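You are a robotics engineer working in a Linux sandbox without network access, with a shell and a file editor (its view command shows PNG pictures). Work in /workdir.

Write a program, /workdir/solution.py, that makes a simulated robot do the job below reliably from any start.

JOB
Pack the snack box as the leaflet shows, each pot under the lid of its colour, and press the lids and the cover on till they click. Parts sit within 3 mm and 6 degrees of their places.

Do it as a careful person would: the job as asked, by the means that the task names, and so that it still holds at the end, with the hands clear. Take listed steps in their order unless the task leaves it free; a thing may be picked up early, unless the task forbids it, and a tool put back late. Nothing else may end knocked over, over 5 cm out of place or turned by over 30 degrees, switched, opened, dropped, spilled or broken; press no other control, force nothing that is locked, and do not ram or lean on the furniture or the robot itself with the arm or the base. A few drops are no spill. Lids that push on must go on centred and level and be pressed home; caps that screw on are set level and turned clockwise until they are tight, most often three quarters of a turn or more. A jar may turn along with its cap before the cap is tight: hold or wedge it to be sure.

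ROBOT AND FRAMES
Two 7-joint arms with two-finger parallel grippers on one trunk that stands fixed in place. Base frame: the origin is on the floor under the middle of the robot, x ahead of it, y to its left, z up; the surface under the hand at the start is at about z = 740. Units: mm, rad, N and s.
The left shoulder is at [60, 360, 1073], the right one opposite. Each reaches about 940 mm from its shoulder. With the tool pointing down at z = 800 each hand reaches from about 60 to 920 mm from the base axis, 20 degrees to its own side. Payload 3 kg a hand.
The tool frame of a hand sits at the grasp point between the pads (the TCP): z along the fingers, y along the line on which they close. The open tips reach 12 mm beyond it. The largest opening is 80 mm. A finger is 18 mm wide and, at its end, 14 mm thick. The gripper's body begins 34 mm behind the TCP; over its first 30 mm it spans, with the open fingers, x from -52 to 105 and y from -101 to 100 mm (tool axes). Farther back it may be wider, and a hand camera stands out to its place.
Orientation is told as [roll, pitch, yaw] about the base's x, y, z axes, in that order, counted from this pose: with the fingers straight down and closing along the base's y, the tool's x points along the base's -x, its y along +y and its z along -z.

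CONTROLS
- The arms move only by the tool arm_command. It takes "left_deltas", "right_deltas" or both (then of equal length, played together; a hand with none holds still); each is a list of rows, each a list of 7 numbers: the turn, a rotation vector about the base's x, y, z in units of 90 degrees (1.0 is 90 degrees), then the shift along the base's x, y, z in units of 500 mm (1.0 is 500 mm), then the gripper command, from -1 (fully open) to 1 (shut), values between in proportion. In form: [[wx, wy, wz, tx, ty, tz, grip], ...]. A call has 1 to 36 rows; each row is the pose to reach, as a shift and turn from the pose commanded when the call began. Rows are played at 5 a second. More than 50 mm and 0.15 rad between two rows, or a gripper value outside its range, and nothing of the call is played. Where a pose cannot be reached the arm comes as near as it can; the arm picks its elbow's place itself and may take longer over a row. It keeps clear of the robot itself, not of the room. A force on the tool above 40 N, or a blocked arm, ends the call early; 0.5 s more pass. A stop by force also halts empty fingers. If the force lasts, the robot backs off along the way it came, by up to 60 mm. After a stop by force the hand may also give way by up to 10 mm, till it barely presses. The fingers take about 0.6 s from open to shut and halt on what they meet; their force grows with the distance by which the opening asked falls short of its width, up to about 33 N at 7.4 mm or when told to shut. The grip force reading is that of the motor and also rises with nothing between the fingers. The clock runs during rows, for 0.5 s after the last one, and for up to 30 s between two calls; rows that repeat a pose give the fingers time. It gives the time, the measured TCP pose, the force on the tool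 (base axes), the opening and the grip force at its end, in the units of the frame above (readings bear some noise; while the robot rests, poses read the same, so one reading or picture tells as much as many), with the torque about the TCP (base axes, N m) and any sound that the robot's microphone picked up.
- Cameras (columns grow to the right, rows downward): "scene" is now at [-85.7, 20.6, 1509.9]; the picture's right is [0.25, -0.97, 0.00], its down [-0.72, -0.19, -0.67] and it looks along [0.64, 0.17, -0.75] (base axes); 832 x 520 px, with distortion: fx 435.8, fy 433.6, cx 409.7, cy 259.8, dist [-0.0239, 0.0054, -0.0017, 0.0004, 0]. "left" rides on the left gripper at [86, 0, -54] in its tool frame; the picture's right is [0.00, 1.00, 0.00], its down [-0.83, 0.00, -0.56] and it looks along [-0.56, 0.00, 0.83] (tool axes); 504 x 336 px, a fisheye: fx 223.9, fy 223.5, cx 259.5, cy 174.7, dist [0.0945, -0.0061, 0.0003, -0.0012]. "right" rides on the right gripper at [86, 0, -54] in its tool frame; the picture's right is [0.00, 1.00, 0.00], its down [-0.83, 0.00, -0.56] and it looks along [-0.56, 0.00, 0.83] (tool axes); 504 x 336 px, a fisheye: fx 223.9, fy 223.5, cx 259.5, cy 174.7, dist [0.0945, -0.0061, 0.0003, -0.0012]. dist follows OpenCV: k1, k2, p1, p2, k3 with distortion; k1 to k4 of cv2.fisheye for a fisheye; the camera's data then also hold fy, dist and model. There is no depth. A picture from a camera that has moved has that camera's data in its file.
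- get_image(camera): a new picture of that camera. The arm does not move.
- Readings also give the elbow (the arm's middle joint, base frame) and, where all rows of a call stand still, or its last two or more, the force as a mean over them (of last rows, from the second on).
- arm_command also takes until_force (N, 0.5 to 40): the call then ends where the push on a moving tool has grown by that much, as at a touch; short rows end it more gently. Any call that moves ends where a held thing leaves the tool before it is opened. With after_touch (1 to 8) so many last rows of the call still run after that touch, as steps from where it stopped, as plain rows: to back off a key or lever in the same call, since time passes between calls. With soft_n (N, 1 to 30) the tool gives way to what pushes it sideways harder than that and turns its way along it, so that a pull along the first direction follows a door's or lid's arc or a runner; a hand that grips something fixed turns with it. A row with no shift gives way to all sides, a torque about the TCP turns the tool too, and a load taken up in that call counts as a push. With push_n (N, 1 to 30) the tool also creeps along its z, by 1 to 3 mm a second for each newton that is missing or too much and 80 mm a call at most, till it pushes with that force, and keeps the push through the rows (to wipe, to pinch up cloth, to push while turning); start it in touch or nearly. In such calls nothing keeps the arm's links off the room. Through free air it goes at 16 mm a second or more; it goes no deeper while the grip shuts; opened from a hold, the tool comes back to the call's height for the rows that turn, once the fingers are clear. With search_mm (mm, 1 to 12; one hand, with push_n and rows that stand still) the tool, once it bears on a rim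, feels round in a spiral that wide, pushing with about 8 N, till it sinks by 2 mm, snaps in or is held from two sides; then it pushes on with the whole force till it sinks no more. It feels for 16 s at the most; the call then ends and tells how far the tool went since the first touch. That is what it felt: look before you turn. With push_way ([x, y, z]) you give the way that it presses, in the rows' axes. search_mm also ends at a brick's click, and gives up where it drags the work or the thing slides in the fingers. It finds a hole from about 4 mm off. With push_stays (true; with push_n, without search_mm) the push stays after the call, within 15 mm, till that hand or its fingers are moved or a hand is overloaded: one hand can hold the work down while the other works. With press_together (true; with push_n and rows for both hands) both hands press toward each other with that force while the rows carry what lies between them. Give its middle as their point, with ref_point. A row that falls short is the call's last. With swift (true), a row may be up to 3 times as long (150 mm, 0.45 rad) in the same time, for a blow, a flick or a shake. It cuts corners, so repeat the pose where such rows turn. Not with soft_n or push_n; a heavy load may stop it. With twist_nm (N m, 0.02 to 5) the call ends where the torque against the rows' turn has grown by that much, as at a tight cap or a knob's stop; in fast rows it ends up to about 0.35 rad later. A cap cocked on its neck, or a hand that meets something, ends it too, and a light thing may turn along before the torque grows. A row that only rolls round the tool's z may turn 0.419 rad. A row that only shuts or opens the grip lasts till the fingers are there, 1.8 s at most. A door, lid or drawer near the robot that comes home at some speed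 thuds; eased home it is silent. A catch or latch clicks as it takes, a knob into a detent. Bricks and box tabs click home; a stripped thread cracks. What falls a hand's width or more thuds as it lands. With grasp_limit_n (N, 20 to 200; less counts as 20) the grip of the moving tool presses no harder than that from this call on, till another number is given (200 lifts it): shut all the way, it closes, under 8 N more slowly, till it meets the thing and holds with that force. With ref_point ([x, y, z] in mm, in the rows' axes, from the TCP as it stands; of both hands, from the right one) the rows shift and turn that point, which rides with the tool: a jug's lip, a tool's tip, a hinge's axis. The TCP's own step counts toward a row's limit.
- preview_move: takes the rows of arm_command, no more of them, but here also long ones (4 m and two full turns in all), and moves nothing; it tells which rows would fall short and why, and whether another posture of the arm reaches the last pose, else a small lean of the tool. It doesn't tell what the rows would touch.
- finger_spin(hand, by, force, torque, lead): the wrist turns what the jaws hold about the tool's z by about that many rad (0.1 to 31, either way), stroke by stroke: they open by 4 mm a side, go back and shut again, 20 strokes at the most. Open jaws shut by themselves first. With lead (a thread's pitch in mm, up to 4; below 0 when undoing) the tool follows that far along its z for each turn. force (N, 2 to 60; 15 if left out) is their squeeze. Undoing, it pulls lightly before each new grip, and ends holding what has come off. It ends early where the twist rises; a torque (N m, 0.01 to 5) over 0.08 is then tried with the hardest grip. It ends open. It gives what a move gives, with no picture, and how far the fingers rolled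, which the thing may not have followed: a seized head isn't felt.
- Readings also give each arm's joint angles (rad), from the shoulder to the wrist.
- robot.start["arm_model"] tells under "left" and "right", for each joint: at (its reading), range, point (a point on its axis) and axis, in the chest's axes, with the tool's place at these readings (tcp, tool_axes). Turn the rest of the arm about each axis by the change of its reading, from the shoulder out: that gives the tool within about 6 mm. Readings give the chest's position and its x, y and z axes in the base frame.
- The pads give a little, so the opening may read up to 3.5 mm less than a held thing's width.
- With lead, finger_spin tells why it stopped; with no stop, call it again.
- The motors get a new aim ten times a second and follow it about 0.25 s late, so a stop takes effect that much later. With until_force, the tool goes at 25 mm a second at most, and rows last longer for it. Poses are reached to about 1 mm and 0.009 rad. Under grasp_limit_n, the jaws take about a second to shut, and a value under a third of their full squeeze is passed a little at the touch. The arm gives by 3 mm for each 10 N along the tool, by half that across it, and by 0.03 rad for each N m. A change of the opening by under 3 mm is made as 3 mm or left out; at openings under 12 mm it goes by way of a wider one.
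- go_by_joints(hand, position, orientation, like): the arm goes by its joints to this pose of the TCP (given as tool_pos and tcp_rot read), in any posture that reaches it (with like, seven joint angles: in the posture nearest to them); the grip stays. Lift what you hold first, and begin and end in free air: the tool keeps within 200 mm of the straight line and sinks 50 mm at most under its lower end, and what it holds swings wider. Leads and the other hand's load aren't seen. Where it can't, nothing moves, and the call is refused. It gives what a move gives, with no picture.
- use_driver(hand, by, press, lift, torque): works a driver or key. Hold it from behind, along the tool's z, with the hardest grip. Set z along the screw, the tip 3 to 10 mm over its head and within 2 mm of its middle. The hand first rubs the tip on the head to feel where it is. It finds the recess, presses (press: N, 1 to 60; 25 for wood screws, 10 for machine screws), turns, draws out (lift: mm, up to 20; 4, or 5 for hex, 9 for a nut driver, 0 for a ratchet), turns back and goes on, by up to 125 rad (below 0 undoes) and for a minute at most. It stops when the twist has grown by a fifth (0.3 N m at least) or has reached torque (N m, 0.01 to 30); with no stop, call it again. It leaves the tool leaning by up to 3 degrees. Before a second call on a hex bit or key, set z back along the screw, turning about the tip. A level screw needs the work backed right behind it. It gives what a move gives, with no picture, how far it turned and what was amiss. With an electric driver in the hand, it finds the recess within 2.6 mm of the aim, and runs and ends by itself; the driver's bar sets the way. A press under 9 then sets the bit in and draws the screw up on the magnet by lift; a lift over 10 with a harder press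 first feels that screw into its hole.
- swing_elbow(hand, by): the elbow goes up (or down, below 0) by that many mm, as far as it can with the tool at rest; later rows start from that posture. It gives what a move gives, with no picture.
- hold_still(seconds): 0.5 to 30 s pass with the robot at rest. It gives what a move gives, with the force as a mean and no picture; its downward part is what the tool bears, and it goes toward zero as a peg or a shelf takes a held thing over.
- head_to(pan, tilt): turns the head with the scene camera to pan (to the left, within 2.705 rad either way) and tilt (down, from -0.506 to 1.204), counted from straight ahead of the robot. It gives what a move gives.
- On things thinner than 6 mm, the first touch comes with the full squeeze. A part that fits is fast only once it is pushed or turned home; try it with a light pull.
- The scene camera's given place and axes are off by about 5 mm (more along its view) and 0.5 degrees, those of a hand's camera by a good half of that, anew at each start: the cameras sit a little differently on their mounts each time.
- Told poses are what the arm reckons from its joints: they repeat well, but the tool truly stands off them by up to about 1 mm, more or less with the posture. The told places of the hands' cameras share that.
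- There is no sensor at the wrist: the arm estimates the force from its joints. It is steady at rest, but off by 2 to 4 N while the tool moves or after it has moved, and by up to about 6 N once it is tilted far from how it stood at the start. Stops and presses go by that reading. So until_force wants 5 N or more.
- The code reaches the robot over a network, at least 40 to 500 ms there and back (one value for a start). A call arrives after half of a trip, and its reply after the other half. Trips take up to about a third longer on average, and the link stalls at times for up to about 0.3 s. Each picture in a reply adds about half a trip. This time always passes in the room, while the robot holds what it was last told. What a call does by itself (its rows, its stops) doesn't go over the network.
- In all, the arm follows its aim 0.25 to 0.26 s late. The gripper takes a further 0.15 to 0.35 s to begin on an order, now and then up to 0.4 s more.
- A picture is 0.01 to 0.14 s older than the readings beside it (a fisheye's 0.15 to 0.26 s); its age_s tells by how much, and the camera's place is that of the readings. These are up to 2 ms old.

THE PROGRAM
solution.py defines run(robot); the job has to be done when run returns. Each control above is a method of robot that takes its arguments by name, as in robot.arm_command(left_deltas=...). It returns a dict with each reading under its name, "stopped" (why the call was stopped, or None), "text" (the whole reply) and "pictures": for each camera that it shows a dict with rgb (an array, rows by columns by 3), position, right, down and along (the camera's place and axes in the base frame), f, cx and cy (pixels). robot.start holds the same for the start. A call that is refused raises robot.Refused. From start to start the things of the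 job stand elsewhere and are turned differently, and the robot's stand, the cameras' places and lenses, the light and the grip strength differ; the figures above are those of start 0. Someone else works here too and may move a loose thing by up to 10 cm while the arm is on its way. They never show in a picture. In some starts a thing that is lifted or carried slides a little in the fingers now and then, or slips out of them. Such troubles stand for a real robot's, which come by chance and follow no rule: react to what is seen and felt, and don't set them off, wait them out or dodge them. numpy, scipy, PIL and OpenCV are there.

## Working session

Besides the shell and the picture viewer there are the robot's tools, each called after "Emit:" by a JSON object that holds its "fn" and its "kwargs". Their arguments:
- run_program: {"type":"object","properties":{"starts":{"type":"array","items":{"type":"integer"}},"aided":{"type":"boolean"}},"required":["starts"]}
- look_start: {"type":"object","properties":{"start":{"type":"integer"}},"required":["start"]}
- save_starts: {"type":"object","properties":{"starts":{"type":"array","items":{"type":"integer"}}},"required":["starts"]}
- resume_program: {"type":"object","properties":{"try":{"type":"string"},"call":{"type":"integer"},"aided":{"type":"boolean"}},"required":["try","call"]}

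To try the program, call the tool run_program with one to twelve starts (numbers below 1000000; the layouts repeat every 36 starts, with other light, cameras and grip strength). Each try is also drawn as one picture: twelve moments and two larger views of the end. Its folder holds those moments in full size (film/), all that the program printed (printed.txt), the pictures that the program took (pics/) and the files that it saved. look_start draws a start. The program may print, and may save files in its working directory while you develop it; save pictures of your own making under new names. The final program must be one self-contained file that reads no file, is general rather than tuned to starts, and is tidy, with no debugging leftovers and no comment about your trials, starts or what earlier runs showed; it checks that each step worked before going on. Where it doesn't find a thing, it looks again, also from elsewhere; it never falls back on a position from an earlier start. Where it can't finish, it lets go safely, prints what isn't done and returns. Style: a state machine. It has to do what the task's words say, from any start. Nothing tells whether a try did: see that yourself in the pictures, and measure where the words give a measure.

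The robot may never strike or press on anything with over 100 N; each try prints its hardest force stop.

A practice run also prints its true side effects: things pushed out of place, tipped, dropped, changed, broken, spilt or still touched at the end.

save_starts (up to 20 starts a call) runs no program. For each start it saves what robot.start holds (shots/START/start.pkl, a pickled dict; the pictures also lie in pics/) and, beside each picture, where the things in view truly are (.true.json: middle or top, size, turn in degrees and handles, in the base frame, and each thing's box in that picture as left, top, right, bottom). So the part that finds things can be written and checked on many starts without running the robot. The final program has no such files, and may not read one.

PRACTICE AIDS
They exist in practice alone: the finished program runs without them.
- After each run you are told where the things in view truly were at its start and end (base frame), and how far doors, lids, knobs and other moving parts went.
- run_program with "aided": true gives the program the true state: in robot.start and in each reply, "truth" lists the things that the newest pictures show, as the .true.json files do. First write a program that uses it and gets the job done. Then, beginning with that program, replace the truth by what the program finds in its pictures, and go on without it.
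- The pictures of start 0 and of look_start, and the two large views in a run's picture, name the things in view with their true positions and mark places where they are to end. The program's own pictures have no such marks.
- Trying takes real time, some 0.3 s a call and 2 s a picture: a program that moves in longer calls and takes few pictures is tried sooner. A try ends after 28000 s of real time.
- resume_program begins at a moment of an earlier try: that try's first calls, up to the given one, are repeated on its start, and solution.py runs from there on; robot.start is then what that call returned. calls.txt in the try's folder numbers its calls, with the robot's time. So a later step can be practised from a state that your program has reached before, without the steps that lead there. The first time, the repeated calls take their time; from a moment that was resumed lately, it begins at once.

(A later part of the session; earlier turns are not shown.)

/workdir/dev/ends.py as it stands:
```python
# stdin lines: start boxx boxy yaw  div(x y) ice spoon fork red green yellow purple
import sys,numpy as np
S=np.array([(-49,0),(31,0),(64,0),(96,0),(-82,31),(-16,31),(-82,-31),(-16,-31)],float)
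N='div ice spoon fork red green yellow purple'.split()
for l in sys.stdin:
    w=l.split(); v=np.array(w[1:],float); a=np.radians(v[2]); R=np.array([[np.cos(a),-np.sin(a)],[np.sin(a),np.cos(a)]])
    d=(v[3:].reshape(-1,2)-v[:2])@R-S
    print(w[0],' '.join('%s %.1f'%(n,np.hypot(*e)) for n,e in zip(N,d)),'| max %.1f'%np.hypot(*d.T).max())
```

Emit:
{"fn": "run_program", "kwargs": {"starts": [144,145,146,147,148,149,150,151,152,153,154,155]}}

```text
start 144: the program ran to its end; ended at 1000 s after 479 calls; force stops 0; side effects: none; picture: runs/043_start144/film.png
truly, at the start (base frame, mm): teal snack box middle [617.0, 211.0, 757.0], turned -94.0 degrees; white divider middle [751.0, 222.0, 759.0], turned -84.0 degrees; yellow divider middle [795.0, 227.0, 759.0], turned -84.0 degrees; ice pack middle [808.0, 383.0, 763.0], turned 19.0 degrees; green toddler spoon middle [904.0, 606.0, 746.0], turned -136.0 degrees; orange toddler fork middle [800.0, 586.0, 746.0], turned -173.0 degrees; red snack pot middle [705.0, -218.0, 762.0], turned 54.0 degrees; green snack pot middle [832.0, -80.0, 762.0], turned 99.0 degrees; yellow snack pot middle [824.0, 77.0, 762.0], turned 81.0 degrees; purple snack pot middle [474.0, 62.0, 762.0], turned -39.0 degrees; red pot lid middle [478.0, 153.0, 745.0], turned -178.0 degrees; green pot lid middle [818.0, -249.0, 745.0], turned -178.0 degrees; yellow pot lid middle [704.0, -32.0, 745.0], turned -115.0 degrees; purple pot lid middle [510.0, -200.0, 745.0], turned -136.0 degrees; snack box cover middle [593.0, 460.0, 776.0], turned -172.0 degrees; small drainer middle [773.0, 225.0, 746.0], turned -84.0 degrees
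truly, at the end (base frame, mm): teal snack box middle [618.0, 213.0, 757.0], turned -93.0 degrees; white divider middle [621.0, 262.0, 759.0], turned -93.0 degrees; yellow divider middle [621.0, 262.0, 759.0], turned -3.0 degrees; ice pack middle [616.0, 183.0, 767.0], turned 87.0 degrees; green toddler spoon middle [615.0, 149.0, 774.0], turned -94.0 degrees; orange toddler fork middle [611.0, 117.0, 774.0], turned -94.0 degrees; red snack pot middle [653.0, 293.0, 766.0], turned 102.0 degrees; green snack pot middle [649.0, 227.0, 766.0], turned 120.0 degrees; yellow snack pot middle [593.0, 296.0, 766.0], turned -40.0 degrees; purple snack pot middle [587.0, 231.0, 766.0], turned -13.0 degrees; red pot lid middle [653.0, 293.0, 786.0], turned -129.0 degrees; green pot lid middle [649.0, 227.0, 786.0], turned 129.0 degrees; yellow pot lid middle [593.0, 296.0, 786.0], turned -88.0 degrees; purple pot lid middle [587.0, 231.0, 786.0], turned -94.0 degrees; snack box cover middle [618.0, 213.0, 795.0], turned 86.0 degrees
The box is packed and closed.

start 145: the program ran to its end; ended at 935 s after 429 calls; force stops 0; side effects: none; picture: runs/043_start145/film.png
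truly, at the start (base frame, mm): teal snack box middle [479.0, 86.0, 757.0], turned 137.0 degrees; white divider middle [714.0, 49.0, 759.0], turned -89.0 degrees; yellow divider middle [758.0, 49.0, 759.0], turned -89.0 degrees; ice pack middle [765.0, 202.0, 763.0], turned 159.0 degrees; green toddler spoon middle [856.0, 352.0, 746.0], turned 141.0 degrees; orange toddler fork middle [660.0, 107.0, 746.0], turned 169.0 degrees; red snack pot middle [475.0, -131.0, 762.0], turned 172.0 degrees; green snack pot middle [477.0, -387.0, 762.0], turned 28.0 degrees; yellow snack pot middle [617.0, -141.0, 762.0], turned 70.0 degrees; purple snack pot middle [713.0, -89.0, 762.0], turned -62.0 degrees; red pot lid middle [581.0, -284.0, 745.0], turned -34.0 degrees; green pot lid middle [792.0, -416.0, 745.0], turned 146.0 degrees; yellow pot lid middle [675.0, -381.0, 745.0], turned -142.0 degrees; purple pot lid middle [717.0, -231.0, 745.0], turned 45.0 degrees; snack box cover middle [456.0, 420.0, 776.0], turned -4.0 degrees; small drainer middle [736.0, 49.0, 746.0], turned -89.0 degrees
truly, at the end (base frame, mm): teal snack box middle [479.0, 88.0, 757.0], turned 137.0 degrees; white divider middle [515.0, 55.0, 759.0], turned -43.0 degrees; yellow divider middle [515.0, 54.0, 759.0], turned -133.0 degrees; ice pack middle [456.0, 109.0, 767.0], turned 137.0 degrees; green toddler spoon middle [432.0, 131.0, 774.0], turned 137.0 degrees; orange toddler fork middle [409.0, 155.0, 774.0], turned 137.0 degrees; red snack pot middle [518.0, 10.0, 766.0], turned -178.0 degrees; green snack pot middle [470.0, 56.0, 766.0], turned 83.0 degrees; yellow snack pot middle [559.0, 54.0, 766.0], turned 87.0 degrees; purple snack pot middle [512.0, 100.0, 766.0], turned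 -30.0 degrees; red pot lid middle [518.0, 10.0, 786.0], turned -2.0 degrees; green pot lid middle [470.0, 56.0, 786.0], turned -161.0 degrees; yellow pot lid middle [559.0, 54.0, 786.0], turned -96.0 degrees; purple pot lid middle [512.0, 100.0, 786.0], turned -14.0 degrees; snack box cover middle [479.0, 88.0, 795.0], turned -43.0 degrees
The box is packed and closed.

start 146: the program ran to its end; ended at 911 s after 438 calls; force stops 0; side effects: none; picture: runs/043_start146/film.png
truly, at the start (base frame, mm): teal snack box middle [489.0, 33.0, 757.0], turned -154.0 degrees; white divider middle [680.0, 67.0, 759.0], turned -103.0 degrees; yellow divider middle [723.0, 56.0, 759.0], turned -103.0 degrees; ice pack middle [782.0, 398.0, 763.0], turned -171.0 degrees; green toddler spoon middle [772.0, 176.0, 746.0], turned 64.0 degrees; orange toddler fork middle [714.0, 436.0, 746.0], turned 4.0 degrees; red snack pot middle [474.0, -235.0, 762.0], turned 170.0 degrees; green snack pot middle [643.0, -384.0, 762.0], turned -165.0 degrees; yellow snack pot middle [843.0, -285.0, 762.0], turned 42.0 degrees; purple snack pot middle [558.0, -239.0, 762.0], turned 5.0 degrees; red pot lid middle [641.0, -268.0, 745.0], turned -153.0 degrees; green pot lid middle [756.0, -64.0, 745.0], turned -140.0 degrees; yellow pot lid middle [726.0, -160.0, 745.0], turned -154.0 degrees; purple pot lid middle [490.0, -327.0, 745.0], turned -45.0 degrees; snack box cover middle [534.0, 299.0, 776.0], turned -135.0 degrees; small drainer middle [701.0, 62.0, 746.0], turned -103.0 degrees
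truly, at the end (base frame, mm): teal snack box middle [491.0, 34.0, 757.0], turned -154.0 degrees; white divider middle [535.0, 56.0, 759.0], turned -154.0 degrees; yellow divider middle [535.0, 56.0, 759.0], turned -64.0 degrees; ice pack middle [464.0, 20.0, 767.0], turned -154.0 degrees; green toddler spoon middle [433.0, 6.0, 774.0], turned -154.0 degrees; orange toddler fork middle [405.0, -9.0, 774.0], turned -154.0 degrees; red snack pot middle [579.0, 43.0, 766.0], turned -148.0 degrees; green snack pot middle [520.0, 14.0, 766.0], turned -153.0 degrees; yellow snack pot middle [550.0, 98.0, 766.0], turned -141.0 degrees; purple snack pot middle [492.0, 68.0, 766.0], turned 9.0 degrees; red pot lid middle [579.0, 43.0, 786.0], turned -134.0 degrees; green pot lid middle [520.0, 14.0, 786.0], turned 142.0 degrees; yellow pot lid middle [550.0, 98.0, 786.0], turned -135.0 degrees; purple pot lid middle [492.0, 68.0, 786.0], turned -34.0 degrees; snack box cover middle [491.0, 34.0, 795.0], turned -154.0 degrees
The box is packed and closed.

start 147: the program ran to its end; ended at 901 s after 439 calls; force stops 0; side effects: none; picture: runs/043_start147/film.png
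truly, at the start (base frame, mm): teal snack box middle [589.0, 126.0, 757.0], turned 25.0 degrees; white divider middle [798.0, 63.0, 759.0], turned -107.0 degrees; yellow divider middle [840.0, 50.0, 759.0], turned -107.0 degrees; ice pack middle [810.0, 287.0, 763.0], turned -40.0 degrees; green toddler spoon middle [798.0, 454.0, 746.0], turned 148.0 degrees; orange toddler fork middle [929.0, 386.0, 746.0], turned 143.0 degrees; red snack pot middle [491.0, -48.0, 762.0], turned 77.0 degrees; green snack pot middle [433.0, -183.0, 762.0], turned 145.0 degrees; yellow snack pot middle [559.0, -340.0, 762.0], turned 100.0 degrees; purple snack pot middle [595.0, -140.0, 762.0], turned 23.0 degrees; red pot lid middle [714.0, -163.0, 745.0], turned -179.0 degrees; green pot lid middle [719.0, -43.0, 745.0], turned -107.0 degrees; yellow pot lid middle [754.0, -310.0, 745.0], turned -152.0 degrees; purple pot lid middle [596.0, -441.0, 745.0], turned -172.0 degrees; snack box cover middle [589.0, 383.0, 776.0], turned -90.0 degrees; small drainer middle [819.0, 57.0, 746.0], turned -107.0 degrees
truly, at the end (base frame, mm): teal snack box middle [591.0, 126.0, 757.0], turned 26.0 degrees; white divider middle [547.0, 104.0, 759.0], turned 26.0 degrees; yellow divider middle [547.0, 104.0, 759.0], turned -64.0 degrees; ice pack middle [620.0, 139.0, 767.0], turned 26.0 degrees; green toddler spoon middle [648.0, 154.0, 774.0], turned 26.0 degrees; orange toddler fork middle [677.0, 169.0, 774.0], turned 26.0 degrees; red snack pot middle [505.0, 116.0, 766.0], turned 95.0 degrees; green snack pot middle [564.0, 147.0, 766.0], turned 141.0 degrees; yellow snack pot middle [532.0, 62.0, 766.0], turned 156.0 degrees; purple snack pot middle [592.0, 91.0, 766.0],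 turned 19.0 degrees; red pot lid middle [505.0, 116.0, 786.0], turned -169.0 degrees; green pot lid middle [564.0, 147.0, 786.0], turned -6.0 degrees; yellow pot lid middle [532.0, 62.0, 786.0], turned -126.0 degrees; purple pot lid middle [592.0, 91.0, 786.0], turned -147.0 degrees; snack box cover middle [591.0, 126.0, 795.0], turned -154.0 degrees
The box is packed and closed.

start 148: the program ran to its end; ended at 927 s after 418 calls; force stops 0; side effects: none; picture: runs/043_start148/film.png
truly, at the start (base frame, mm): teal snack box middle [594.0, 146.0, 757.0], turned -91.0 degrees; white divider middle [708.0, 141.0, 759.0], turned -85.0 degrees; yellow divider middle [751.0, 145.0, 759.0], turned -85.0 degrees; ice pack middle [754.0, 259.0, 763.0], turned 76.0 degrees; green toddler spoon middle [690.0, 544.0, 746.0], turned -153.0 degrees; orange toddler fork middle [865.0, 476.0, 746.0], turned 136.0 degrees; red snack pot middle [447.0, 194.0, 762.0], turned -129.0 degrees; green snack pot middle [600.0, -215.0, 762.0], turned 10.0 degrees; yellow snack pot middle [657.0, -130.0, 762.0], turned -29.0 degrees; purple snack pot middle [786.0, -138.0, 762.0], turned 121.0 degrees; red pot lid middle [469.0, 26.0, 745.0], turned 40.0 degrees; green pot lid middle [812.0, -283.0, 745.0], turned -145.0 degrees; yellow pot lid middle [751.0, 15.0, 745.0], turned 46.0 degrees; purple pot lid middle [538.0, -326.0, 745.0], turned 39.0 degrees; snack box cover middle [542.0, 394.0, 776.0], turned -4.0 degrees; small drainer middle [729.0, 143.0, 746.0], turned -85.0 degrees
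truly, at the end (base frame, mm): teal snack box middle [593.0, 149.0, 757.0], turned -91.0 degrees; white divider middle [594.0, 198.0, 759.0], turned -91.0 degrees; yellow divider middle [594.0, 198.0, 759.0], turned -1.0 degrees; ice pack middle [593.0, 118.0, 767.0], turned 89.0 degrees; green toddler spoon middle [592.0, 85.0, 774.0], turned -91.0 degrees; orange toddler fork middle [592.0, 53.0, 774.0], turned -91.0 degrees; red snack pot middle [626.0, 230.0, 766.0], turned -78.0 degrees; green snack pot middle [625.0, 165.0, 766.0], turned 31.0 degrees; yellow snack pot middle [565.0, 231.0, 766.0], turned 8.0 degrees; purple snack pot middle [562.0, 165.0, 766.0], turned -173.0 degrees; red pot lid middle [626.0, 230.0, 786.0], turned 100.0 degrees; green pot lid middle [625.0, 165.0, 786.0], turned -145.0 degrees; yellow pot lid middle [565.0, 231.0, 786.0], turned 76.0 degrees; purple pot lid middle [562.0, 165.0, 786.0], turned 112.0 degrees; snack box cover middle [593.0, 149.0, 795.0], turned -91.0 degrees
The box is packed and closed.

start 149: the program ran to its end; ended at 1276 s after 607 calls; force stops 0; side effects: none; picture: runs/043_start149/film.png
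truly, at the start (base frame, mm): teal snack box middle [600.0, 140.0, 757.0], turned -93.0 degrees; white divider middle [732.0, 160.0, 759.0], turned -84.0 degrees; yellow divider middle [775.0, 165.0, 759.0], turned -84.0 degrees; ice pack middle [710.0, 317.0, 763.0], turned -105.0 degrees; green toddler spoon middle [937.0, 443.0, 746.0], turned -8.0 degrees; orange toddler fork middle [806.0, 409.0, 746.0], turned 96.0 degrees; red snack pot middle [467.0, -86.0, 762.0], turned 81.0 degrees; green snack pot middle [613.0, -220.0, 762.0], turned -112.0 degrees; yellow snack pot middle [564.0, -38.0, 762.0], turned 110.0 degrees; purple snack pot middle [478.0, 39.0, 762.0], turned 77.0 degrees; red pot lid middle [728.0, -252.0, 745.0], turned -62.0 degrees; green pot lid middle [652.0, -42.0, 745.0], turned 24.0 degrees; yellow pot lid middle [751.0, -110.0, 745.0], turned 115.0 degrees; purple pot lid middle [562.0, -328.0, 745.0], turned -38.0 degrees; snack box cover middle [476.0, 456.0, 776.0], turned -125.0 degrees; small drainer middle [753.0, 162.0, 746.0], turned -84.0 degrees
truly, at the end (base frame, mm): teal snack box middle [601.0, 142.0, 757.0], turned -93.0 degrees; white divider middle [603.0, 191.0, 759.0], turned -93.0 degrees; yellow divider middle [603.0, 191.0, 759.0], turned -3.0 degrees; ice pack middle [600.0, 111.0, 767.0], turned 87.0 degrees; green toddler spoon middle [598.0, 79.0, 774.0], turned -93.0 degrees; orange toddler fork middle [596.0, 45.0, 774.0], turned -93.0 degrees; red snack pot middle [636.0, 223.0, 766.0], turned 138.0 degrees; green snack pot middle [632.0, 155.0, 766.0], turned -86.0 degrees; yellow snack pot middle [574.0, 224.0, 766.0], turned 137.0 degrees; purple snack pot middle [570.0, 160.0, 766.0], turned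 105.0 degrees; red pot lid middle [636.0, 223.0, 786.0], turned -26.0 degrees; green pot lid middle [632.0, 155.0, 786.0], turned -5.0 degrees; yellow pot lid middle [574.0, 224.0, 786.0], turned 180.0 degrees; purple pot lid middle [570.0, 160.0, 786.0], turned 35.0 degrees; snack box cover middle [601.0, 142.0, 795.0], turned 87.0 degrees
The box is packed and closed.

start 150: the program ran to its end; ended at 865 s after 429 calls; force stops 0; side effects: none; picture: runs/043_start150/film.png
truly, at the start (base frame, mm): teal snack box middle [488.0, 22.0, 757.0], turned -98.0 degrees; white divider middle [654.0, 3.0, 759.0], turned -85.0 degrees; yellow divider middle [697.0, 7.0, 759.0], turned -85.0 degrees; ice pack middle [727.0, 232.0, 763.0], turned 100.0 degrees; green toddler spoon middle [667.0, 330.0, 746.0], turned -23.0 degrees; orange toddler fork middle [657.0, 109.0, 746.0], turned 95.0 degrees; red snack pot middle [535.0, -181.0, 762.0], turned -155.0 degrees; green snack pot middle [356.0, -253.0, 762.0], turned 1.0 degrees; yellow snack pot middle [571.0, -322.0, 762.0], turned -166.0 degrees; purple snack pot middle [661.0, -168.0, 762.0], turned -31.0 degrees; red pot lid middle [680.0, -355.0, 745.0], turned 103.0 degrees; green pot lid middle [789.0, -100.0, 745.0], turned 147.0 degrees; yellow pot lid middle [824.0, -298.0, 745.0], turned -40.0 degrees; purple pot lid middle [437.0, -273.0, 745.0], turned -94.0 degrees; snack box cover middle [480.0, 326.0, 776.0], turned -43.0 degrees; small drainer middle [676.0, 5.0, 746.0], turned -85.0 degrees
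truly, at the end (base frame, mm): teal snack box middle [488.0, 26.0, 757.0], turned -98.0 degrees; white divider middle [495.0, 75.0, 759.0], turned -98.0 degrees; yellow divider middle [495.0, 74.0, 759.0], turned -8.0 degrees; ice pack middle [485.0, -5.0, 767.0], turned 82.0 degrees; green toddler spoon middle [479.0, -37.0, 774.0], turned -98.0 degrees; orange toddler fork middle [477.0, -69.0, 774.0], turned -97.0 degrees; red snack pot middle [529.0, 103.0, 766.0], turned -140.0 degrees; green snack pot middle [521.0, 37.0, 766.0], turned 31.0 degrees; yellow snack pot middle [469.0, 112.0, 766.0], turned -96.0 degrees; purple snack pot middle [461.0, 46.0, 766.0], turned 28.0 degrees; red pot lid middle [529.0, 103.0, 786.0], turned 178.0 degrees; green pot lid middle [521.0, 37.0, 786.0], turned 153.0 degrees; yellow pot lid middle [469.0, 112.0, 786.0], turned 33.0 degrees; purple pot lid middle [461.0, 46.0, 786.0], turned -34.0 degrees; snack box cover middle [488.0, 26.0, 795.0], turned -98.0 degrees
The box is packed and closed.

start 151: the program ran to its end; ended at 1003 s after 410 calls; force stops 1, the hardest at 40 N; side effects: none; picture: runs/043_start151/film.png
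truly, at the start (base frame, mm): teal snack box middle [503.0, 133.0, 757.0], turned -159.0 degrees; white divider middle [714.0, 153.0, 759.0], turned -85.0 degrees; yellow divider middle [758.0, 157.0, 759.0], turned -85.0 degrees; ice pack middle [677.0, 344.0, 763.0], turned -152.0 degrees; green toddler spoon middle [697.0, 540.0, 746.0], turned 117.0 degrees; orange toddler fork middle [784.0, 414.0, 746.0], turned 125.0 degrees; red snack pot middle [590.0, -135.0, 762.0], turned -73.0 degrees; green snack pot middle [675.0, -130.0, 762.0], turned -3.0 degrees; yellow snack pot middle [409.0, -31.0, 762.0], turned -45.0 degrees; purple snack pot middle [822.0, -252.0, 762.0], turned 75.0 degrees; red pot lid middle [829.0, -129.0, 745.0], turned 164.0 degrees; green pot lid middle [783.0, -24.0, 745.0], turned 114.0 degrees; yellow pot lid middle [619.0, -39.0, 745.0], turned -46.0 degrees; purple pot lid middle [493.0, -149.0, 745.0], turned 80.0 degrees; snack box cover middle [440.0, 395.0, 776.0], turned 51.0 degrees; small drainer middle [736.0, 155.0, 746.0], turned -85.0 degrees
truly, at the end (base frame, mm): teal snack box middle [507.0, 136.0, 757.0], turned -160.0 degrees; white divider middle [552.0, 153.0, 759.0], turned 20.0 degrees; yellow divider middle [553.0, 153.0, 759.0], turned -70.0 degrees; ice pack middle [478.0, 125.0, 767.0], turned -160.0 degrees; green toddler spoon middle [447.0, 114.0, 774.0], turned -160.0 degrees; orange toddler fork middle [416.0, 104.0, 774.0], turned -160.0 degrees; red snack pot middle [594.0, 135.0, 766.0], turned -38.0 degrees; green snack pot middle [533.0, 112.0, 766.0], turned -12.0 degrees; yellow snack pot middle [574.0, 193.0, 766.0], turned -9.0 degrees; purple snack pot middle [510.0, 170.0, 766.0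], turned 80.0 degrees; red pot lid middle [594.0, 135.0, 786.0], turned 176.0 degrees; green pot lid middle [533.0, 112.0, 786.0], turned 97.0 degrees; yellow pot lid middle [574.0, 193.0, 786.0], turned -62.0 degrees; purple pot lid middle [510.0, 170.0, 786.0], turned 62.0 degrees; snack box cover middle [507.0, 136.0, 795.0], turned 20.0 degrees
The box is packed and closed.

start 152: the program ran to its end; ended at 1072 s after 480 calls; force stops 0; side effects: none; picture: runs/043_start152/film.png
truly, at the start (base frame, mm): teal snack box middle [500.0, 28.0, 757.0], turned -4.0 degrees; white divider middle [725.0, 76.0, 759.0], turned -86.0 degrees; yellow divider middle [769.0, 79.0, 759.0], turned -86.0 degrees; ice pack middle [697.0, 214.0, 763.0], turned -20.0 degrees; green toddler spoon middle [924.0, 348.0, 746.0], turned -119.0 degrees; orange toddler fork middle [704.0, 459.0, 746.0], turned -35.0 degrees; red snack pot middle [601.0, 187.0, 762.0], turned -88.0 degrees; green snack pot middle [723.0, -246.0, 762.0], turned 69.0 degrees; yellow snack pot middle [512.0, -123.0, 762.0], turned 78.0 degrees; purple snack pot middle [708.0, -97.0, 762.0], turned 144.0 degrees; red pot lid middle [620.0, -305.0, 745.0], turned 171.0 degrees; green pot lid middle [802.0, -41.0, 745.0], turned -16.0 degrees; yellow pot lid middle [534.0, -247.0, 745.0], turned -34.0 degrees; purple pot lid middle [930.0, -339.0, 745.0], turned 65.0 degrees; snack box cover middle [490.0, 333.0, 776.0], turned 174.0 degrees; small drainer middle [747.0, 78.0, 746.0], turned -86.0 degrees
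truly, at the end (base frame, mm): teal snack box middle [501.0, 28.0, 757.0], turned -4.0 degrees; white divider middle [451.0, 32.0, 759.0], turned -4.0 degrees; yellow divider middle [452.0, 32.0, 759.0], turned -94.0 degrees; ice pack middle [532.0, 27.0, 767.0], turned -4.0 degrees; green toddler spoon middle [564.0, 23.0, 774.0], turned -4.0 degrees; orange toddler fork middle [597.0, 22.0, 774.0], turned -5.0 degrees; red snack pot middle [421.0, 65.0, 766.0], turned -124.0 degrees; green snack pot middle [487.0, 61.0, 766.0], turned 155.0 degrees; yellow snack pot middle [416.0, 5.0, 766.0], turned 89.0 degrees; purple snack pot middle [481.0, 0.0, 766.0], turned -145.0 degrees; red pot lid middle [421.0, 65.0, 786.0], turned -119.0 degrees; green pot lid middle [487.0, 61.0, 786.0], turned 47.0 degrees; yellow pot lid middle [416.0, 5.0, 786.0], turned -46.0 degrees; purple pot lid middle [481.0, 0.0, 786.0], turned 25.0 degrees; snack box cover middle [501.0, 28.0, 795.0], turned 176.0 degrees
The box is packed and closed.

start 153: the program ran to its end; ended at 904 s after 394 calls; force stops 0; side effects: none; picture: runs/043_start153/film.png
truly, at the start (base frame, mm): teal snack box middle [495.0, 262.0, 757.0], turned 116.0 degrees; white divider middle [693.0, 129.0, 759.0], turned -97.0 degrees; yellow divider middle [737.0, 124.0, 759.0], turned -97.0 degrees; ice pack middle [734.0, 334.0, 763.0], turned -69.0 degrees; green toddler spoon middle [881.0, 438.0, 746.0], turned -16.0 degrees; orange toddler fork middle [788.0, 546.0, 746.0], turned 6.0 degrees; red snack pot middle [575.0, -28.0, 762.0], turned 101.0 degrees; green snack pot middle [451.0, 19.0, 762.0], turned 175.0 degrees; yellow snack pot middle [580.0, 71.0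, 762.0], turned -92.0 degrees; purple snack pot middle [561.0, -308.0, 762.0], turned -102.0 degrees; red pot lid middle [794.0, -275.0, 745.0], turned -63.0 degrees; green pot lid middle [692.0, -227.0, 745.0], turned 78.0 degrees; yellow pot lid middle [734.0, -31.0, 745.0], turned -126.0 degrees; purple pot lid middle [553.0, -119.0, 745.0], turned -86.0 degrees; snack box cover middle [598.0, 562.0, 776.0], turned -173.0 degrees; small drainer middle [715.0, 126.0, 746.0], turned -97.0 degrees
truly, at the end (base frame, mm): teal snack box middle [500.0, 263.0, 757.0], turned 115.0 degrees; white divider middle [521.0, 218.0, 759.0], turned -65.0 degrees; yellow divider middle [521.0, 218.0, 759.0], turned -155.0 degrees; ice pack middle [486.0, 291.0, 767.0], turned -65.0 degrees; green toddler spoon middle [474.0, 321.0, 774.0], turned 115.0 degrees; orange toddler fork middle [459.0, 350.0, 774.0], turned 116.0 degrees; red snack pot middle [508.0, 174.0, 766.0], turned 105.0 degrees; green snack pot middle [480.0, 233.0, 766.0], turned -174.0 degrees; yellow snack pot middle [565.0, 201.0, 766.0], turned -44.0 degrees; purple snack pot middle [295.0, -170.0, 766.0], turned -57.0 degrees; red pot lid middle [794.0, -275.0, 745.0], turned -63.0 degrees; green pot lid middle [692.0, -227.0, 745.0], turned 78.0 degrees; yellow pot lid middle [734.0, -31.0, 745.0], turned -126.0 degrees; purple pot lid middle [553.0, -119.0, 745.0], turned -86.0 degrees; snack box cover middle [598.0, 562.0, 776.0], turned -173.0 degrees
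Giving up: the purple pot can't be found
Not in place: purple pot, red lid, green lid, yellow lid, purple lid, cover

start 154: the program ran to its end; ended at 1053 s after 475 calls; force stops 0; side effects: none; picture: runs/043_start154/film.png
truly, at the start (base frame, mm): teal snack box middle [595.0, 150.0, 757.0], turned -90.0 degrees; white divider middle [743.0, 91.0, 759.0], turned -81.0 degrees; yellow divider middle [786.0, 97.0, 759.0], turned -81.0 degrees; ice pack middle [720.0, 574.0, 763.0], turned -137.0 degrees; green toddler spoon middle [790.0, 255.0, 746.0], turned 3.0 degrees; orange toddler fork middle [807.0, 479.0, 746.0], turned 82.0 degrees; red snack pot middle [453.0, 187.0, 762.0], turned 164.0 degrees; green snack pot middle [565.0, -44.0, 762.0], turned 3.0 degrees; yellow snack pot middle [407.0, -99.0, 762.0], turned 165.0 degrees; purple snack pot middle [681.0, -28.0, 762.0], turned -66.0 degrees; red pot lid middle [526.0, -310.0, 745.0], turned 118.0 degrees; green pot lid middle [651.0, -197.0, 745.0], turned -56.0 degrees; yellow pot lid middle [796.0, -102.0, 745.0], turned -91.0 degrees; purple pot lid middle [760.0, -227.0, 745.0], turned -131.0 degrees; snack box cover middle [599.0, 399.0, 776.0], turned -7.0 degrees; small drainer middle [764.0, 94.0, 746.0], turned -81.0 degrees
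truly, at the end (base frame, mm): teal snack box middle [596.0, 152.0, 757.0], turned -90.0 degrees; white divider middle [596.0, 201.0, 759.0], turned -90.0 degrees; yellow divider middle [596.0, 201.0, 759.0], turned 0.0 degrees; ice pack middle [597.0, 120.0, 767.0], turned -90.0 degrees; green toddler spoon middle [595.0, 89.0, 774.0], turned -90.0 degrees; orange toddler fork middle [596.0, 56.0, 774.0], turned -90.0 degrees; red snack pot middle [627.0, 234.0, 766.0], turned -158.0 degrees; green snack pot middle [626.0, 167.0, 766.0], turned 3.0 degrees; yellow snack pot middle [565.0, 234.0, 766.0], turned -150.0 degrees; purple snack pot middle [566.0, 169.0, 766.0], turned -41.0 degrees; red pot lid middle [627.0, 234.0, 786.0], turned 148.0 degrees; green pot lid middle [626.0, 167.0, 786.0], turned -67.0 degrees; yellow pot lid middle [565.0, 234.0, 786.0], turned -76.0 degrees; purple pot lid middle [566.0, 169.0, 786.0], turned -56.0 degrees; snack box cover middle [596.0, 152.0, 795.0], turned -90.0 degrees
The box is packed and closed.

start 155: the program ran to its end; ended at 979 s after 475 calls; force stops 0; side effects: none; picture: runs/043_start155/film.png
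truly, at the start (base frame, mm): teal snack box middle [493.0, -20.0, 757.0], turned 143.0 degrees; white divider middle [690.0, 49.0, 759.0], turned -91.0 degrees; yellow divider middle [734.0, 48.0, 759.0], turned -91.0 degrees; ice pack middle [684.0, 169.0, 763.0], turned 90.0 degrees; green toddler spoon middle [641.0, 351.0, 746.0], turned 4.0 degrees; orange toddler fork middle [809.0, 327.0, 746.0], turned -50.0 degrees; red snack pot middle [515.0, -456.0, 762.0], turned -25.0 degrees; green snack pot middle [599.0, -201.0, 762.0], turned 72.0 degrees; yellow snack pot middle [768.0, -234.0, 762.0], turned 118.0 degrees; purple snack pot middle [458.0, -316.0, 762.0], turned 145.0 degrees; red pot lid middle [659.0, -433.0, 745.0], turned -30.0 degrees; green pot lid middle [695.0, -81.0, 745.0], turned -51.0 degrees; yellow pot lid middle [761.0, -400.0, 745.0], turned -150.0 degrees; purple pot lid middle [622.0, -330.0, 745.0], turned 80.0 degrees; snack box cover middle [432.0, 322.0, 776.0], turned 155.0 degrees; small drainer middle [712.0, 48.0, 746.0], turned -91.0 degrees
truly, at the end (base frame, mm): teal snack box middle [494.0, -22.0, 757.0], turned 143.0 degrees; white divider middle [533.0, -52.0, 759.0], turned -37.0 degrees; yellow divider middle [533.0, -52.0, 759.0], turned -127.0 degrees; ice pack middle [469.0, -5.0, 767.0], turned -37.0 degrees; green toddler spoon middle [443.0, 16.0, 774.0], turned 143.0 degrees; orange toddler fork middle [416.0, 35.0, 774.0], turned 143.0 degrees; red snack pot middle [541.0, -95.0, 766.0], turned 60.0 degrees; green snack pot middle [489.0, -57.0, 766.0], turned 116.0 degrees; yellow snack pot middle [578.0, -47.0, 766.0], turned 135.0 degrees; purple snack pot middle [527.0, -7.0, 766.0], turned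 93.0 degrees; red pot lid middle [541.0, -95.0, 786.0], turned 22.0 degrees; green pot lid middle [489.0, -57.0, 786.0], turned 10.0 degrees; yellow pot lid middle [578.0, -47.0, 786.0], turned -104.0 degrees; purple pot lid middle [527.0, -7.0, 786.0], turned 141.0 degrees; snack box cover middle [494.0, -22.0, 795.0], turned 143.0 degrees
The box is packed and closed.
```

View /workdir/runs/043_start153/film.png

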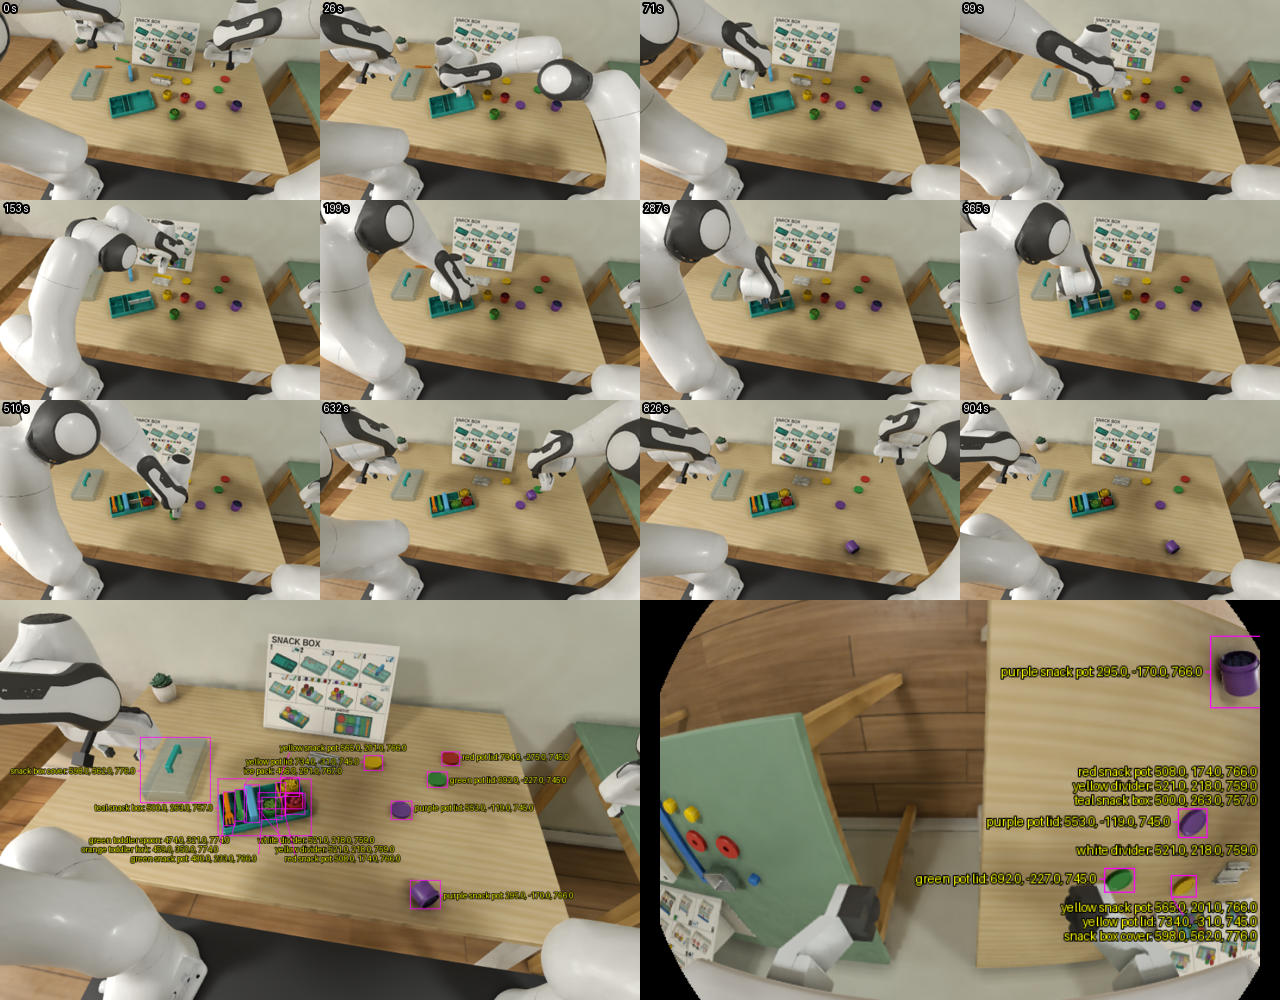

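```bash
cd /workdir; ls runs/043_start153 runs/043_start153/pics | tail -40; tail -60 runs/043_start153/calls.txt | cut -c1-200
python3 dev/ends.py <<'E'
144 618 213 -93 621 262 616 183 615 149 611 117 653 293 649 227 593 296 587 231
145 479 88 137 515 55 456 109 432 131 409 155 518 10 470 56 559 54 512 100
146 491 34 -154 535 56 464 20 433 6 405 -9 579 43 520 14 550 98 492 68
147 591 126 26 547 104 620 139 648 154 677 169 505 116 564 147 532 62 592 91
148 593 149 -91 594 198 593 118 592 85 592 53 626 230 625 165 565 231 562 165
149 601 142 -93 603 191 600 111 598 79 596 45 636 223 632 155 574 224 570 160
150 488 26 -98 495 75 485 -5 479 -37 477 -69 529 103 521 37 469 112 461 46
151 507 136 -160 552 153 478 125 447 114 416 104 594 135 533 112 574 193 510 170
152 501 28 -4 451 32 532 27 564 23 597 22 421 65 487 61 416 5 481 0
154 596 152 -90 596 201 597 120 595 89 596 56 627 234 626 167 565 234 566 169
155 494 -22 143 533 -52 469 -5 443 16 416 35 541 -95 489 -57 578 -47 527 -7
E
```

```text
397_right.json
397_right.png
399_right.json
399_right.png
401_right.json
401_right.png
403_right.json
403_right.png
405_right.json
405_right.png
408_right.json
408_right.png
410_right.json
410_right.png
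412_right.json
412_right.png
415_left.json
415_left.png
417_left.json
417_left.png
419_left.json
419_left.png
421_left.json
421_left.png
424_right.json
424_right.png
426_right.json
426_right.png
428_right.json
428_right.png
431_right.json
431_right.png
434_left.json
434_left.png
436_left.json
436_left.png
438_left.json
438_left.png
440_left.json
440_left.png
335 775.2 s arm_command
336 775.6 s get_image
337 779.0 s arm_command
338 779.3 s get_image
339 782.8 s arm_command
340 783.1 s get_image
341 786.5 s arm_command
342 786.9 s get_image
343 791.3 s arm_command
344 795.8 s arm_command
345 796.1 s get_image
346 800.1 s arm_command
347 800.5 s get_image
348 804.5 s arm_command
349 804.9 s get_image
350 808.2 s arm_command
351 808.5 s get_image
352 812.8 s arm_command
353 813.1 s get_image
354 817.3 s arm_command
355 817.7 s get_image
356 822.3 s arm_command
357 822.6 s get_image
358 826.0 s arm_command
359 826.4 s get_image
360 829.8 s arm_command
361 830.2 s get_image
362 833.6 s arm_command
363 834.0 s get_image
364 838.2 s arm_command
365 840.2 s arm_command
366 840.6 s get_image
367 844.0 s arm_command
368 844.4 s get_image
369 847.8 s arm_command
370 848.1 s get_image
371 851.6 s arm_command
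372 851.9 s get_image
373 856.1 s arm_command
374 859.4 s arm_command
375 859.7 s get_image
376 863.2 s arm_command
377 863.5 s get_image
378 866.7 s arm_command
379 867.1 s get_image
380 870.5 s arm_command
381 870.9 s get_image
382 875.1 s arm_command
383 878.3 s arm_command
384 878.7 s get_image
385 882.1 s arm_command
386 882.5 s get_image
387 885.9 s arm_command
388 886.2 s get_image
389 889.7 s arm_command
390 890.0 s get_image
391 894.5 s arm_command
392 897.4 s arm_command
393 900.4 s go_by_joints
394 903.5 s arm_command
144 div 0.4 ice 1.0 spoon 0.4 fork 2.0 red 0.4 green 0.9 yellow 1.7 purple 1.0 | max 2.0
145 div 0.4 ice 0.4 spoon 0.7 fork 1.5 red 0.6 green 1.6 yellow 1.3 purple 0.3 | max 1.6
146 div 0.5 ice 1.0 spoon 0.5 fork 1.0 red 1.2 green 1.3 yellow 1.1 purple 0.9 | max 1.3
147 div 0.5 ice 1.3 spoon 0.5 fork 1.0 red 2.3 green 1.0 yellow 1.1 purple 1.8 | max 2.3
148 div 0.1 ice 0.5 spoon 0.1 fork 0.7 red 0.7 green 0.9 yellow 1.7 purple 0.6 | max 1.7
149 div 0.6 ice 0.6 spoon 1.0 fork 1.1 red 0.8 green 1.6 yellow 1.5 purple 1.0 | max 1.6
150 div 0.5 ice 1.3 spoon 0.4 fork 2.4 red 1.1 green 0.5 yellow 0.6 purple 1.5 | max 2.4
151 div 1.1 ice 0.4 spoon 0.2 fork 1.1 red 0.7 green 0.5 yellow 0.6 purple 1.6 | max 1.6
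152 div 1.3 ice 1.2 spoon 1.0 fork 0.7 red 0.5 green 1.0 yellow 2.4 purple 2.6 | max 2.6
154 div 0.0 ice 1.4 spoon 1.4 fork 0.0 red 0.0 green 1.4 yellow 0.0 purple 1.4 | max 1.4
155 div 0.5 ice 1.7 spoon 0.5 fork 1.5 red 1.1 green 1.1 yellow 0.4 purple 1.6 | max 1.7
```

```bash
cd /workdir; cat src/g_find.py
```

```text
SHADE = Solid(block(span(113), span(60), (0, 36)))     # down in the box a pot's wall shows no colour


class Finder:
    """Keeps the poses in the world up to date from pictures."""

    def __init__(self, world):
        self.world = world

    def peers(self, thing):
        return [other for other in self.world.known(thing) if other.shape.colour == thing.shape.colour]

    def colour(self, thing):
        """The colour within a thing's outline."""
        filled = thing is self.world.box and any(part.packed for part in self.world.parts)
        return "mixed" if filled else thing.shape.colour

    def rivals(self, thing):
        """The things that a search could take for this one."""
        if thing.kind is COVER and thing.tumbled:
            return []
        return [other for other in self.world.known(thing)
                if other is self.world.leaflet or other.kind is COVER and thing.shape.colour == "white"
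                or other in self.peers(thing) and not thing.blends]

    def fit(self, thing, guess, views, doubt=FLAT, reaches=WIDE, screens=(), **options):
        if thing.kind and thing.kind.round and abs(guess[2, 2]) > 0.9:
            doubt = (*doubt[:5], 1e-3)
            box = self.world.box
            if norm((guess - box.at @ thing.seat)[:3, 3]) < 15:
                screens, options["vivid"] = [*screens, (SHADE, box.at)], True
        peers = [(solid, peer.at) for peer in self.peers(thing) for solid in peer.shape.solids
                 if thing.kind is not COVER]
        others = self.world.beside(thing, guess) + list(screens)
        return fit(thing.shape, guess, views, others, peers, doubt, reaches, **options)

    def refit(self, thing, views, doubt=FLAT, reaches=WIDE, screens=()):
        """Measures a thing anew, if it still is where it was."""
        result = self.fit(thing, thing.at, views, doubt, reaches, screens, axes=turned(heading(thing.at[:3, 0]) * Z))
        if result.good:
            thing.at = result.at
        return result

    def anchor(self, views, screens=()):
        """Measures the box and pins the cameras to it, so that what else they show is measured from the box."""
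        box = self.world.box
        views[0].doubt = np.full(6, 1e-5)
        result = self.fit(box, box.at, views, ANCHOR, WIDE, screens)
        if result.good:
            self.world.move_box(result.at)
            for view, camera in zip(views, result.cameras):
                view.at, view.doubt = camera, views[0].doubt
        return result.good

    def plainest(self, thing, guess, views, doubts, margin, **options):
        """Fits a thing within each of the doubts; a later one counts only if it fits clearly better."""
        best = self.fit(thing, guess, views, doubts[0], **options)
        for doubt in doubts[1:]:
            result = self.fit(thing, guess, views, doubt, (24,) + WIDE, **options)
            if result.support > best.support + margin:
                best = result
        return best

    def in_hand(self, part, held, view, doubts):
        """The tool's pose in the part's frame after the part may have slid or turned, and how sure that is."""
        result = self.plainest(part, view.tool @ inverse(held), [view], doubts, 0.12, axes=view.tool[:3, :3], even=True)
        return inverse(result.at) @ view.tool if result.good else held, result.support

    def in_box(self, part, views):
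        """Measures a part that has been set into the box. False if it isn't there, None if it is hidden."""
        guess = self.world.seat(part)
        doubts = SLOTTED if part.kind is DIVIDER else SEATED, PERCHED
        result = self.plainest(part, guess, views, doubts, 0.25, axes=guess[:3, :3])
        if result.count < 15:
            return None
        if result.support < (0.7 if part.kind is DIVIDER else 0.5):
            return False
        for rest in part.kind.rests[1:3] if part.kind in CUTLERY else ():
            on_side = guess @ pose(7 * Z) @ rest.turn @ pose(-6 * Z)
            if self.fit(part, on_side, views, PERCHED, axes=guess[:3, :3]).support > result.support + 0.18:
                return False
        rise = (result.at - guess)[2, 3]
        part.at = raised(result.at, -rise * (abs(rise) < 2.5))
        return True

    def score(self, thing, result, views):
        marks = apply(result.at, thing.shape.marks)
        return result.support * agreement(marks, views, self.colour(thing)).mean() ** 0.5 * (result.count >= 20)

    def notch(self, part, at, views):
        """How clearly the views show a divider's slot where that pose has it: in the white one above, else below."""
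        heights = np.arange(3, 13, 3) + 15 * (part.base is None)
        lines = apply(at, heights[:, None, None] * Z + np.arange(-9, 10, 1.5)[:, None] * X)
        total = 0
        for view in closest(views, part.middle):
            pixels, seen = view.project(lines)
            seen &= ~view.hidden(lines.reshape(-1, 3), view.screens + self.world.solids(part)).reshape(seen.shape)
            colours = np.log(sample(view.rgb, pixels[seen.all(1)]) + 20)
            total += np.minimum(*(norm(colours[:, 4:9] - colours[:, [end]]) for end in (0, -1))).max(1).sum()
        return total

    def locate(self, thing, views, near=None):
        """Searches the views for a thing, all over the table or near a place."""
        world, shape, kind = self.world, thing.shape, thing.kind
        views = [view.without(self.rivals(thing)) for view in views]
        spots = grid((280, 1080), (-600, 760), 9 if kind else 15)
        if near is not None:
            spots = spots[norm(spots - level(near)) < 220]
        turns = [pose()] if not thing.tumbled else [rest.turn for rest in kind.rests]
        turns = [spin @ turn for turn in turns
                 for spin in spins(1 if kind and kind.round and abs(turn[2, 2]) > 0.9 else 36)]
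        table = TABLE + 4 * (kind is DIVIDER and not thing.tumbled)
        best = 0.0, None
        levels = [([table], FLAT), (TABLE + np.array([4, 18, 32, 48]), FREE)]
        for floors, doubt in levels if thing.tumbled else levels[:1]:
            starts = [resting(shape, turn, floor) for turn in turns for floor in floors]
            found = guesses(shape, self.colour(thing), starts, spots, views, 10 if thing.tumbled else 5)
            if doubt is FREE:
                found += [at for at in (thing.at, thing.last, world.seat(thing)) if at is not None]
            for guess in found + [at @ shape.over for at in found if kind is SPOON and thing.tumbled]:
                close = closest(views, apply(guess, shape.middle))
                result = self.fit(thing, guess, close, doubt)
                sunk = thing.tumbled and doubt is FLAT and world.gap(apply(result.at, shape.skin), thing) < -1.5
                score = self.score(thing, result, close) - 0.1 * (doubt is FREE) - 0.13 * sunk
                if score > best[0] and apply(result.at, shape.corners)[:, 2].min() > TABLE - 3:
                    best = score, result.at
            if best[0] > 0.65:
                break
        thing.at = best[1] if best[0] > 0.45 else None
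        if thing.at is None and shape.colour == "white" and thing.last is not None:
            result = self.fit(thing, thing.last, closest(views, thing.hint))    # on edge, only its outline shows
            thing.at = result.at if result.good else None
        if kind is DIVIDER and thing.tumbled and thing.at is not None:
            if self.notch(thing, thing.at @ shape.over, views) > 1.5 * self.notch(thing, thing.at, views) + 1.5:
                thing.at = thing.at @ shape.over
        thing.unsure = kind is LID and thing.tumbled and thing.at is not None
        if thing.unsure and thing.at[2, 2] < 0:
            thing.at = thing.at @ shape.over
        return thing.at is not None

    def locate_box(self, views):
        """Finds the box; if it was known, it is taken to be the same way round."""
        box, before = self.world.box, self.world.box.at
        found = before is not None and self.locate(box, views, box.middle)
        found = found or self.locate(box, views)
        if before is not None:
            at, box.at = box.at, before
            if found:
                self.world.move_box(same_way(at, before))
        return found

    def locate_white(self, views):
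        """White tells little on a bright table, but that divider stands beside the yellow one in the drainer."""
        world, (white, yellow) = self.world, self.world.parts[:2]
        best = 0.5 if white.tumbled else 0.35, None, world.drainer.at
        for side in (1, -1) if yellow.at is not None else ():
            world.drainer.at = yellow.at @ pose((0, 21.75 * side, -4))
            guess = yellow.at @ pose(43.5 * side * Y)
            close = closest(views, apply(guess, white.shape.middle))
            result = self.fit(white, guess, close, (2, 2, 0.3, 0.002, 0.002, 0.02), NARROW)
            if self.score(white, result, close) > best[0]:
                best = self.score(white, result, close), result.at, world.drainer.at
        _, white.at, world.drainer.at = best
        white.tumbled &= white.at is None

    def search(self, part, views, near):
        """Finds a lost part, upright or any other way up."""
        drainer, (white, yellow) = self.world.drainer, self.world.parts[:2]
        if part is white and not yellow.tumbled and not yellow.packed:
            before = yellow.at
            if self.locate(yellow, views, near):
                if before is not None and drainer.at is not None:
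                    drainer.at = same_way(yellow.at, before) @ inverse(before) @ drainer.at
                self.locate_white(views)
            else:
                yellow.at = before
        if part.at is None and not self.locate(part, views, near) and not part.tumbled:
            part.tumbled = True
            part.tumbled = self.locate(part, views, near)

    def locate_all(self, views):
        """Large things first, so that they hide their own colour from the search for small ones."""
        for kind in (POT, COVER, ICE, LID, SPOON, FORK, DIVIDER):
            for part in self.world.parts[1:]:
                if part.kind is kind and part.at is None:
                    self.locate(part, views)
        if self.world.parts[0].at is None:
            self.locate_white(views)
```

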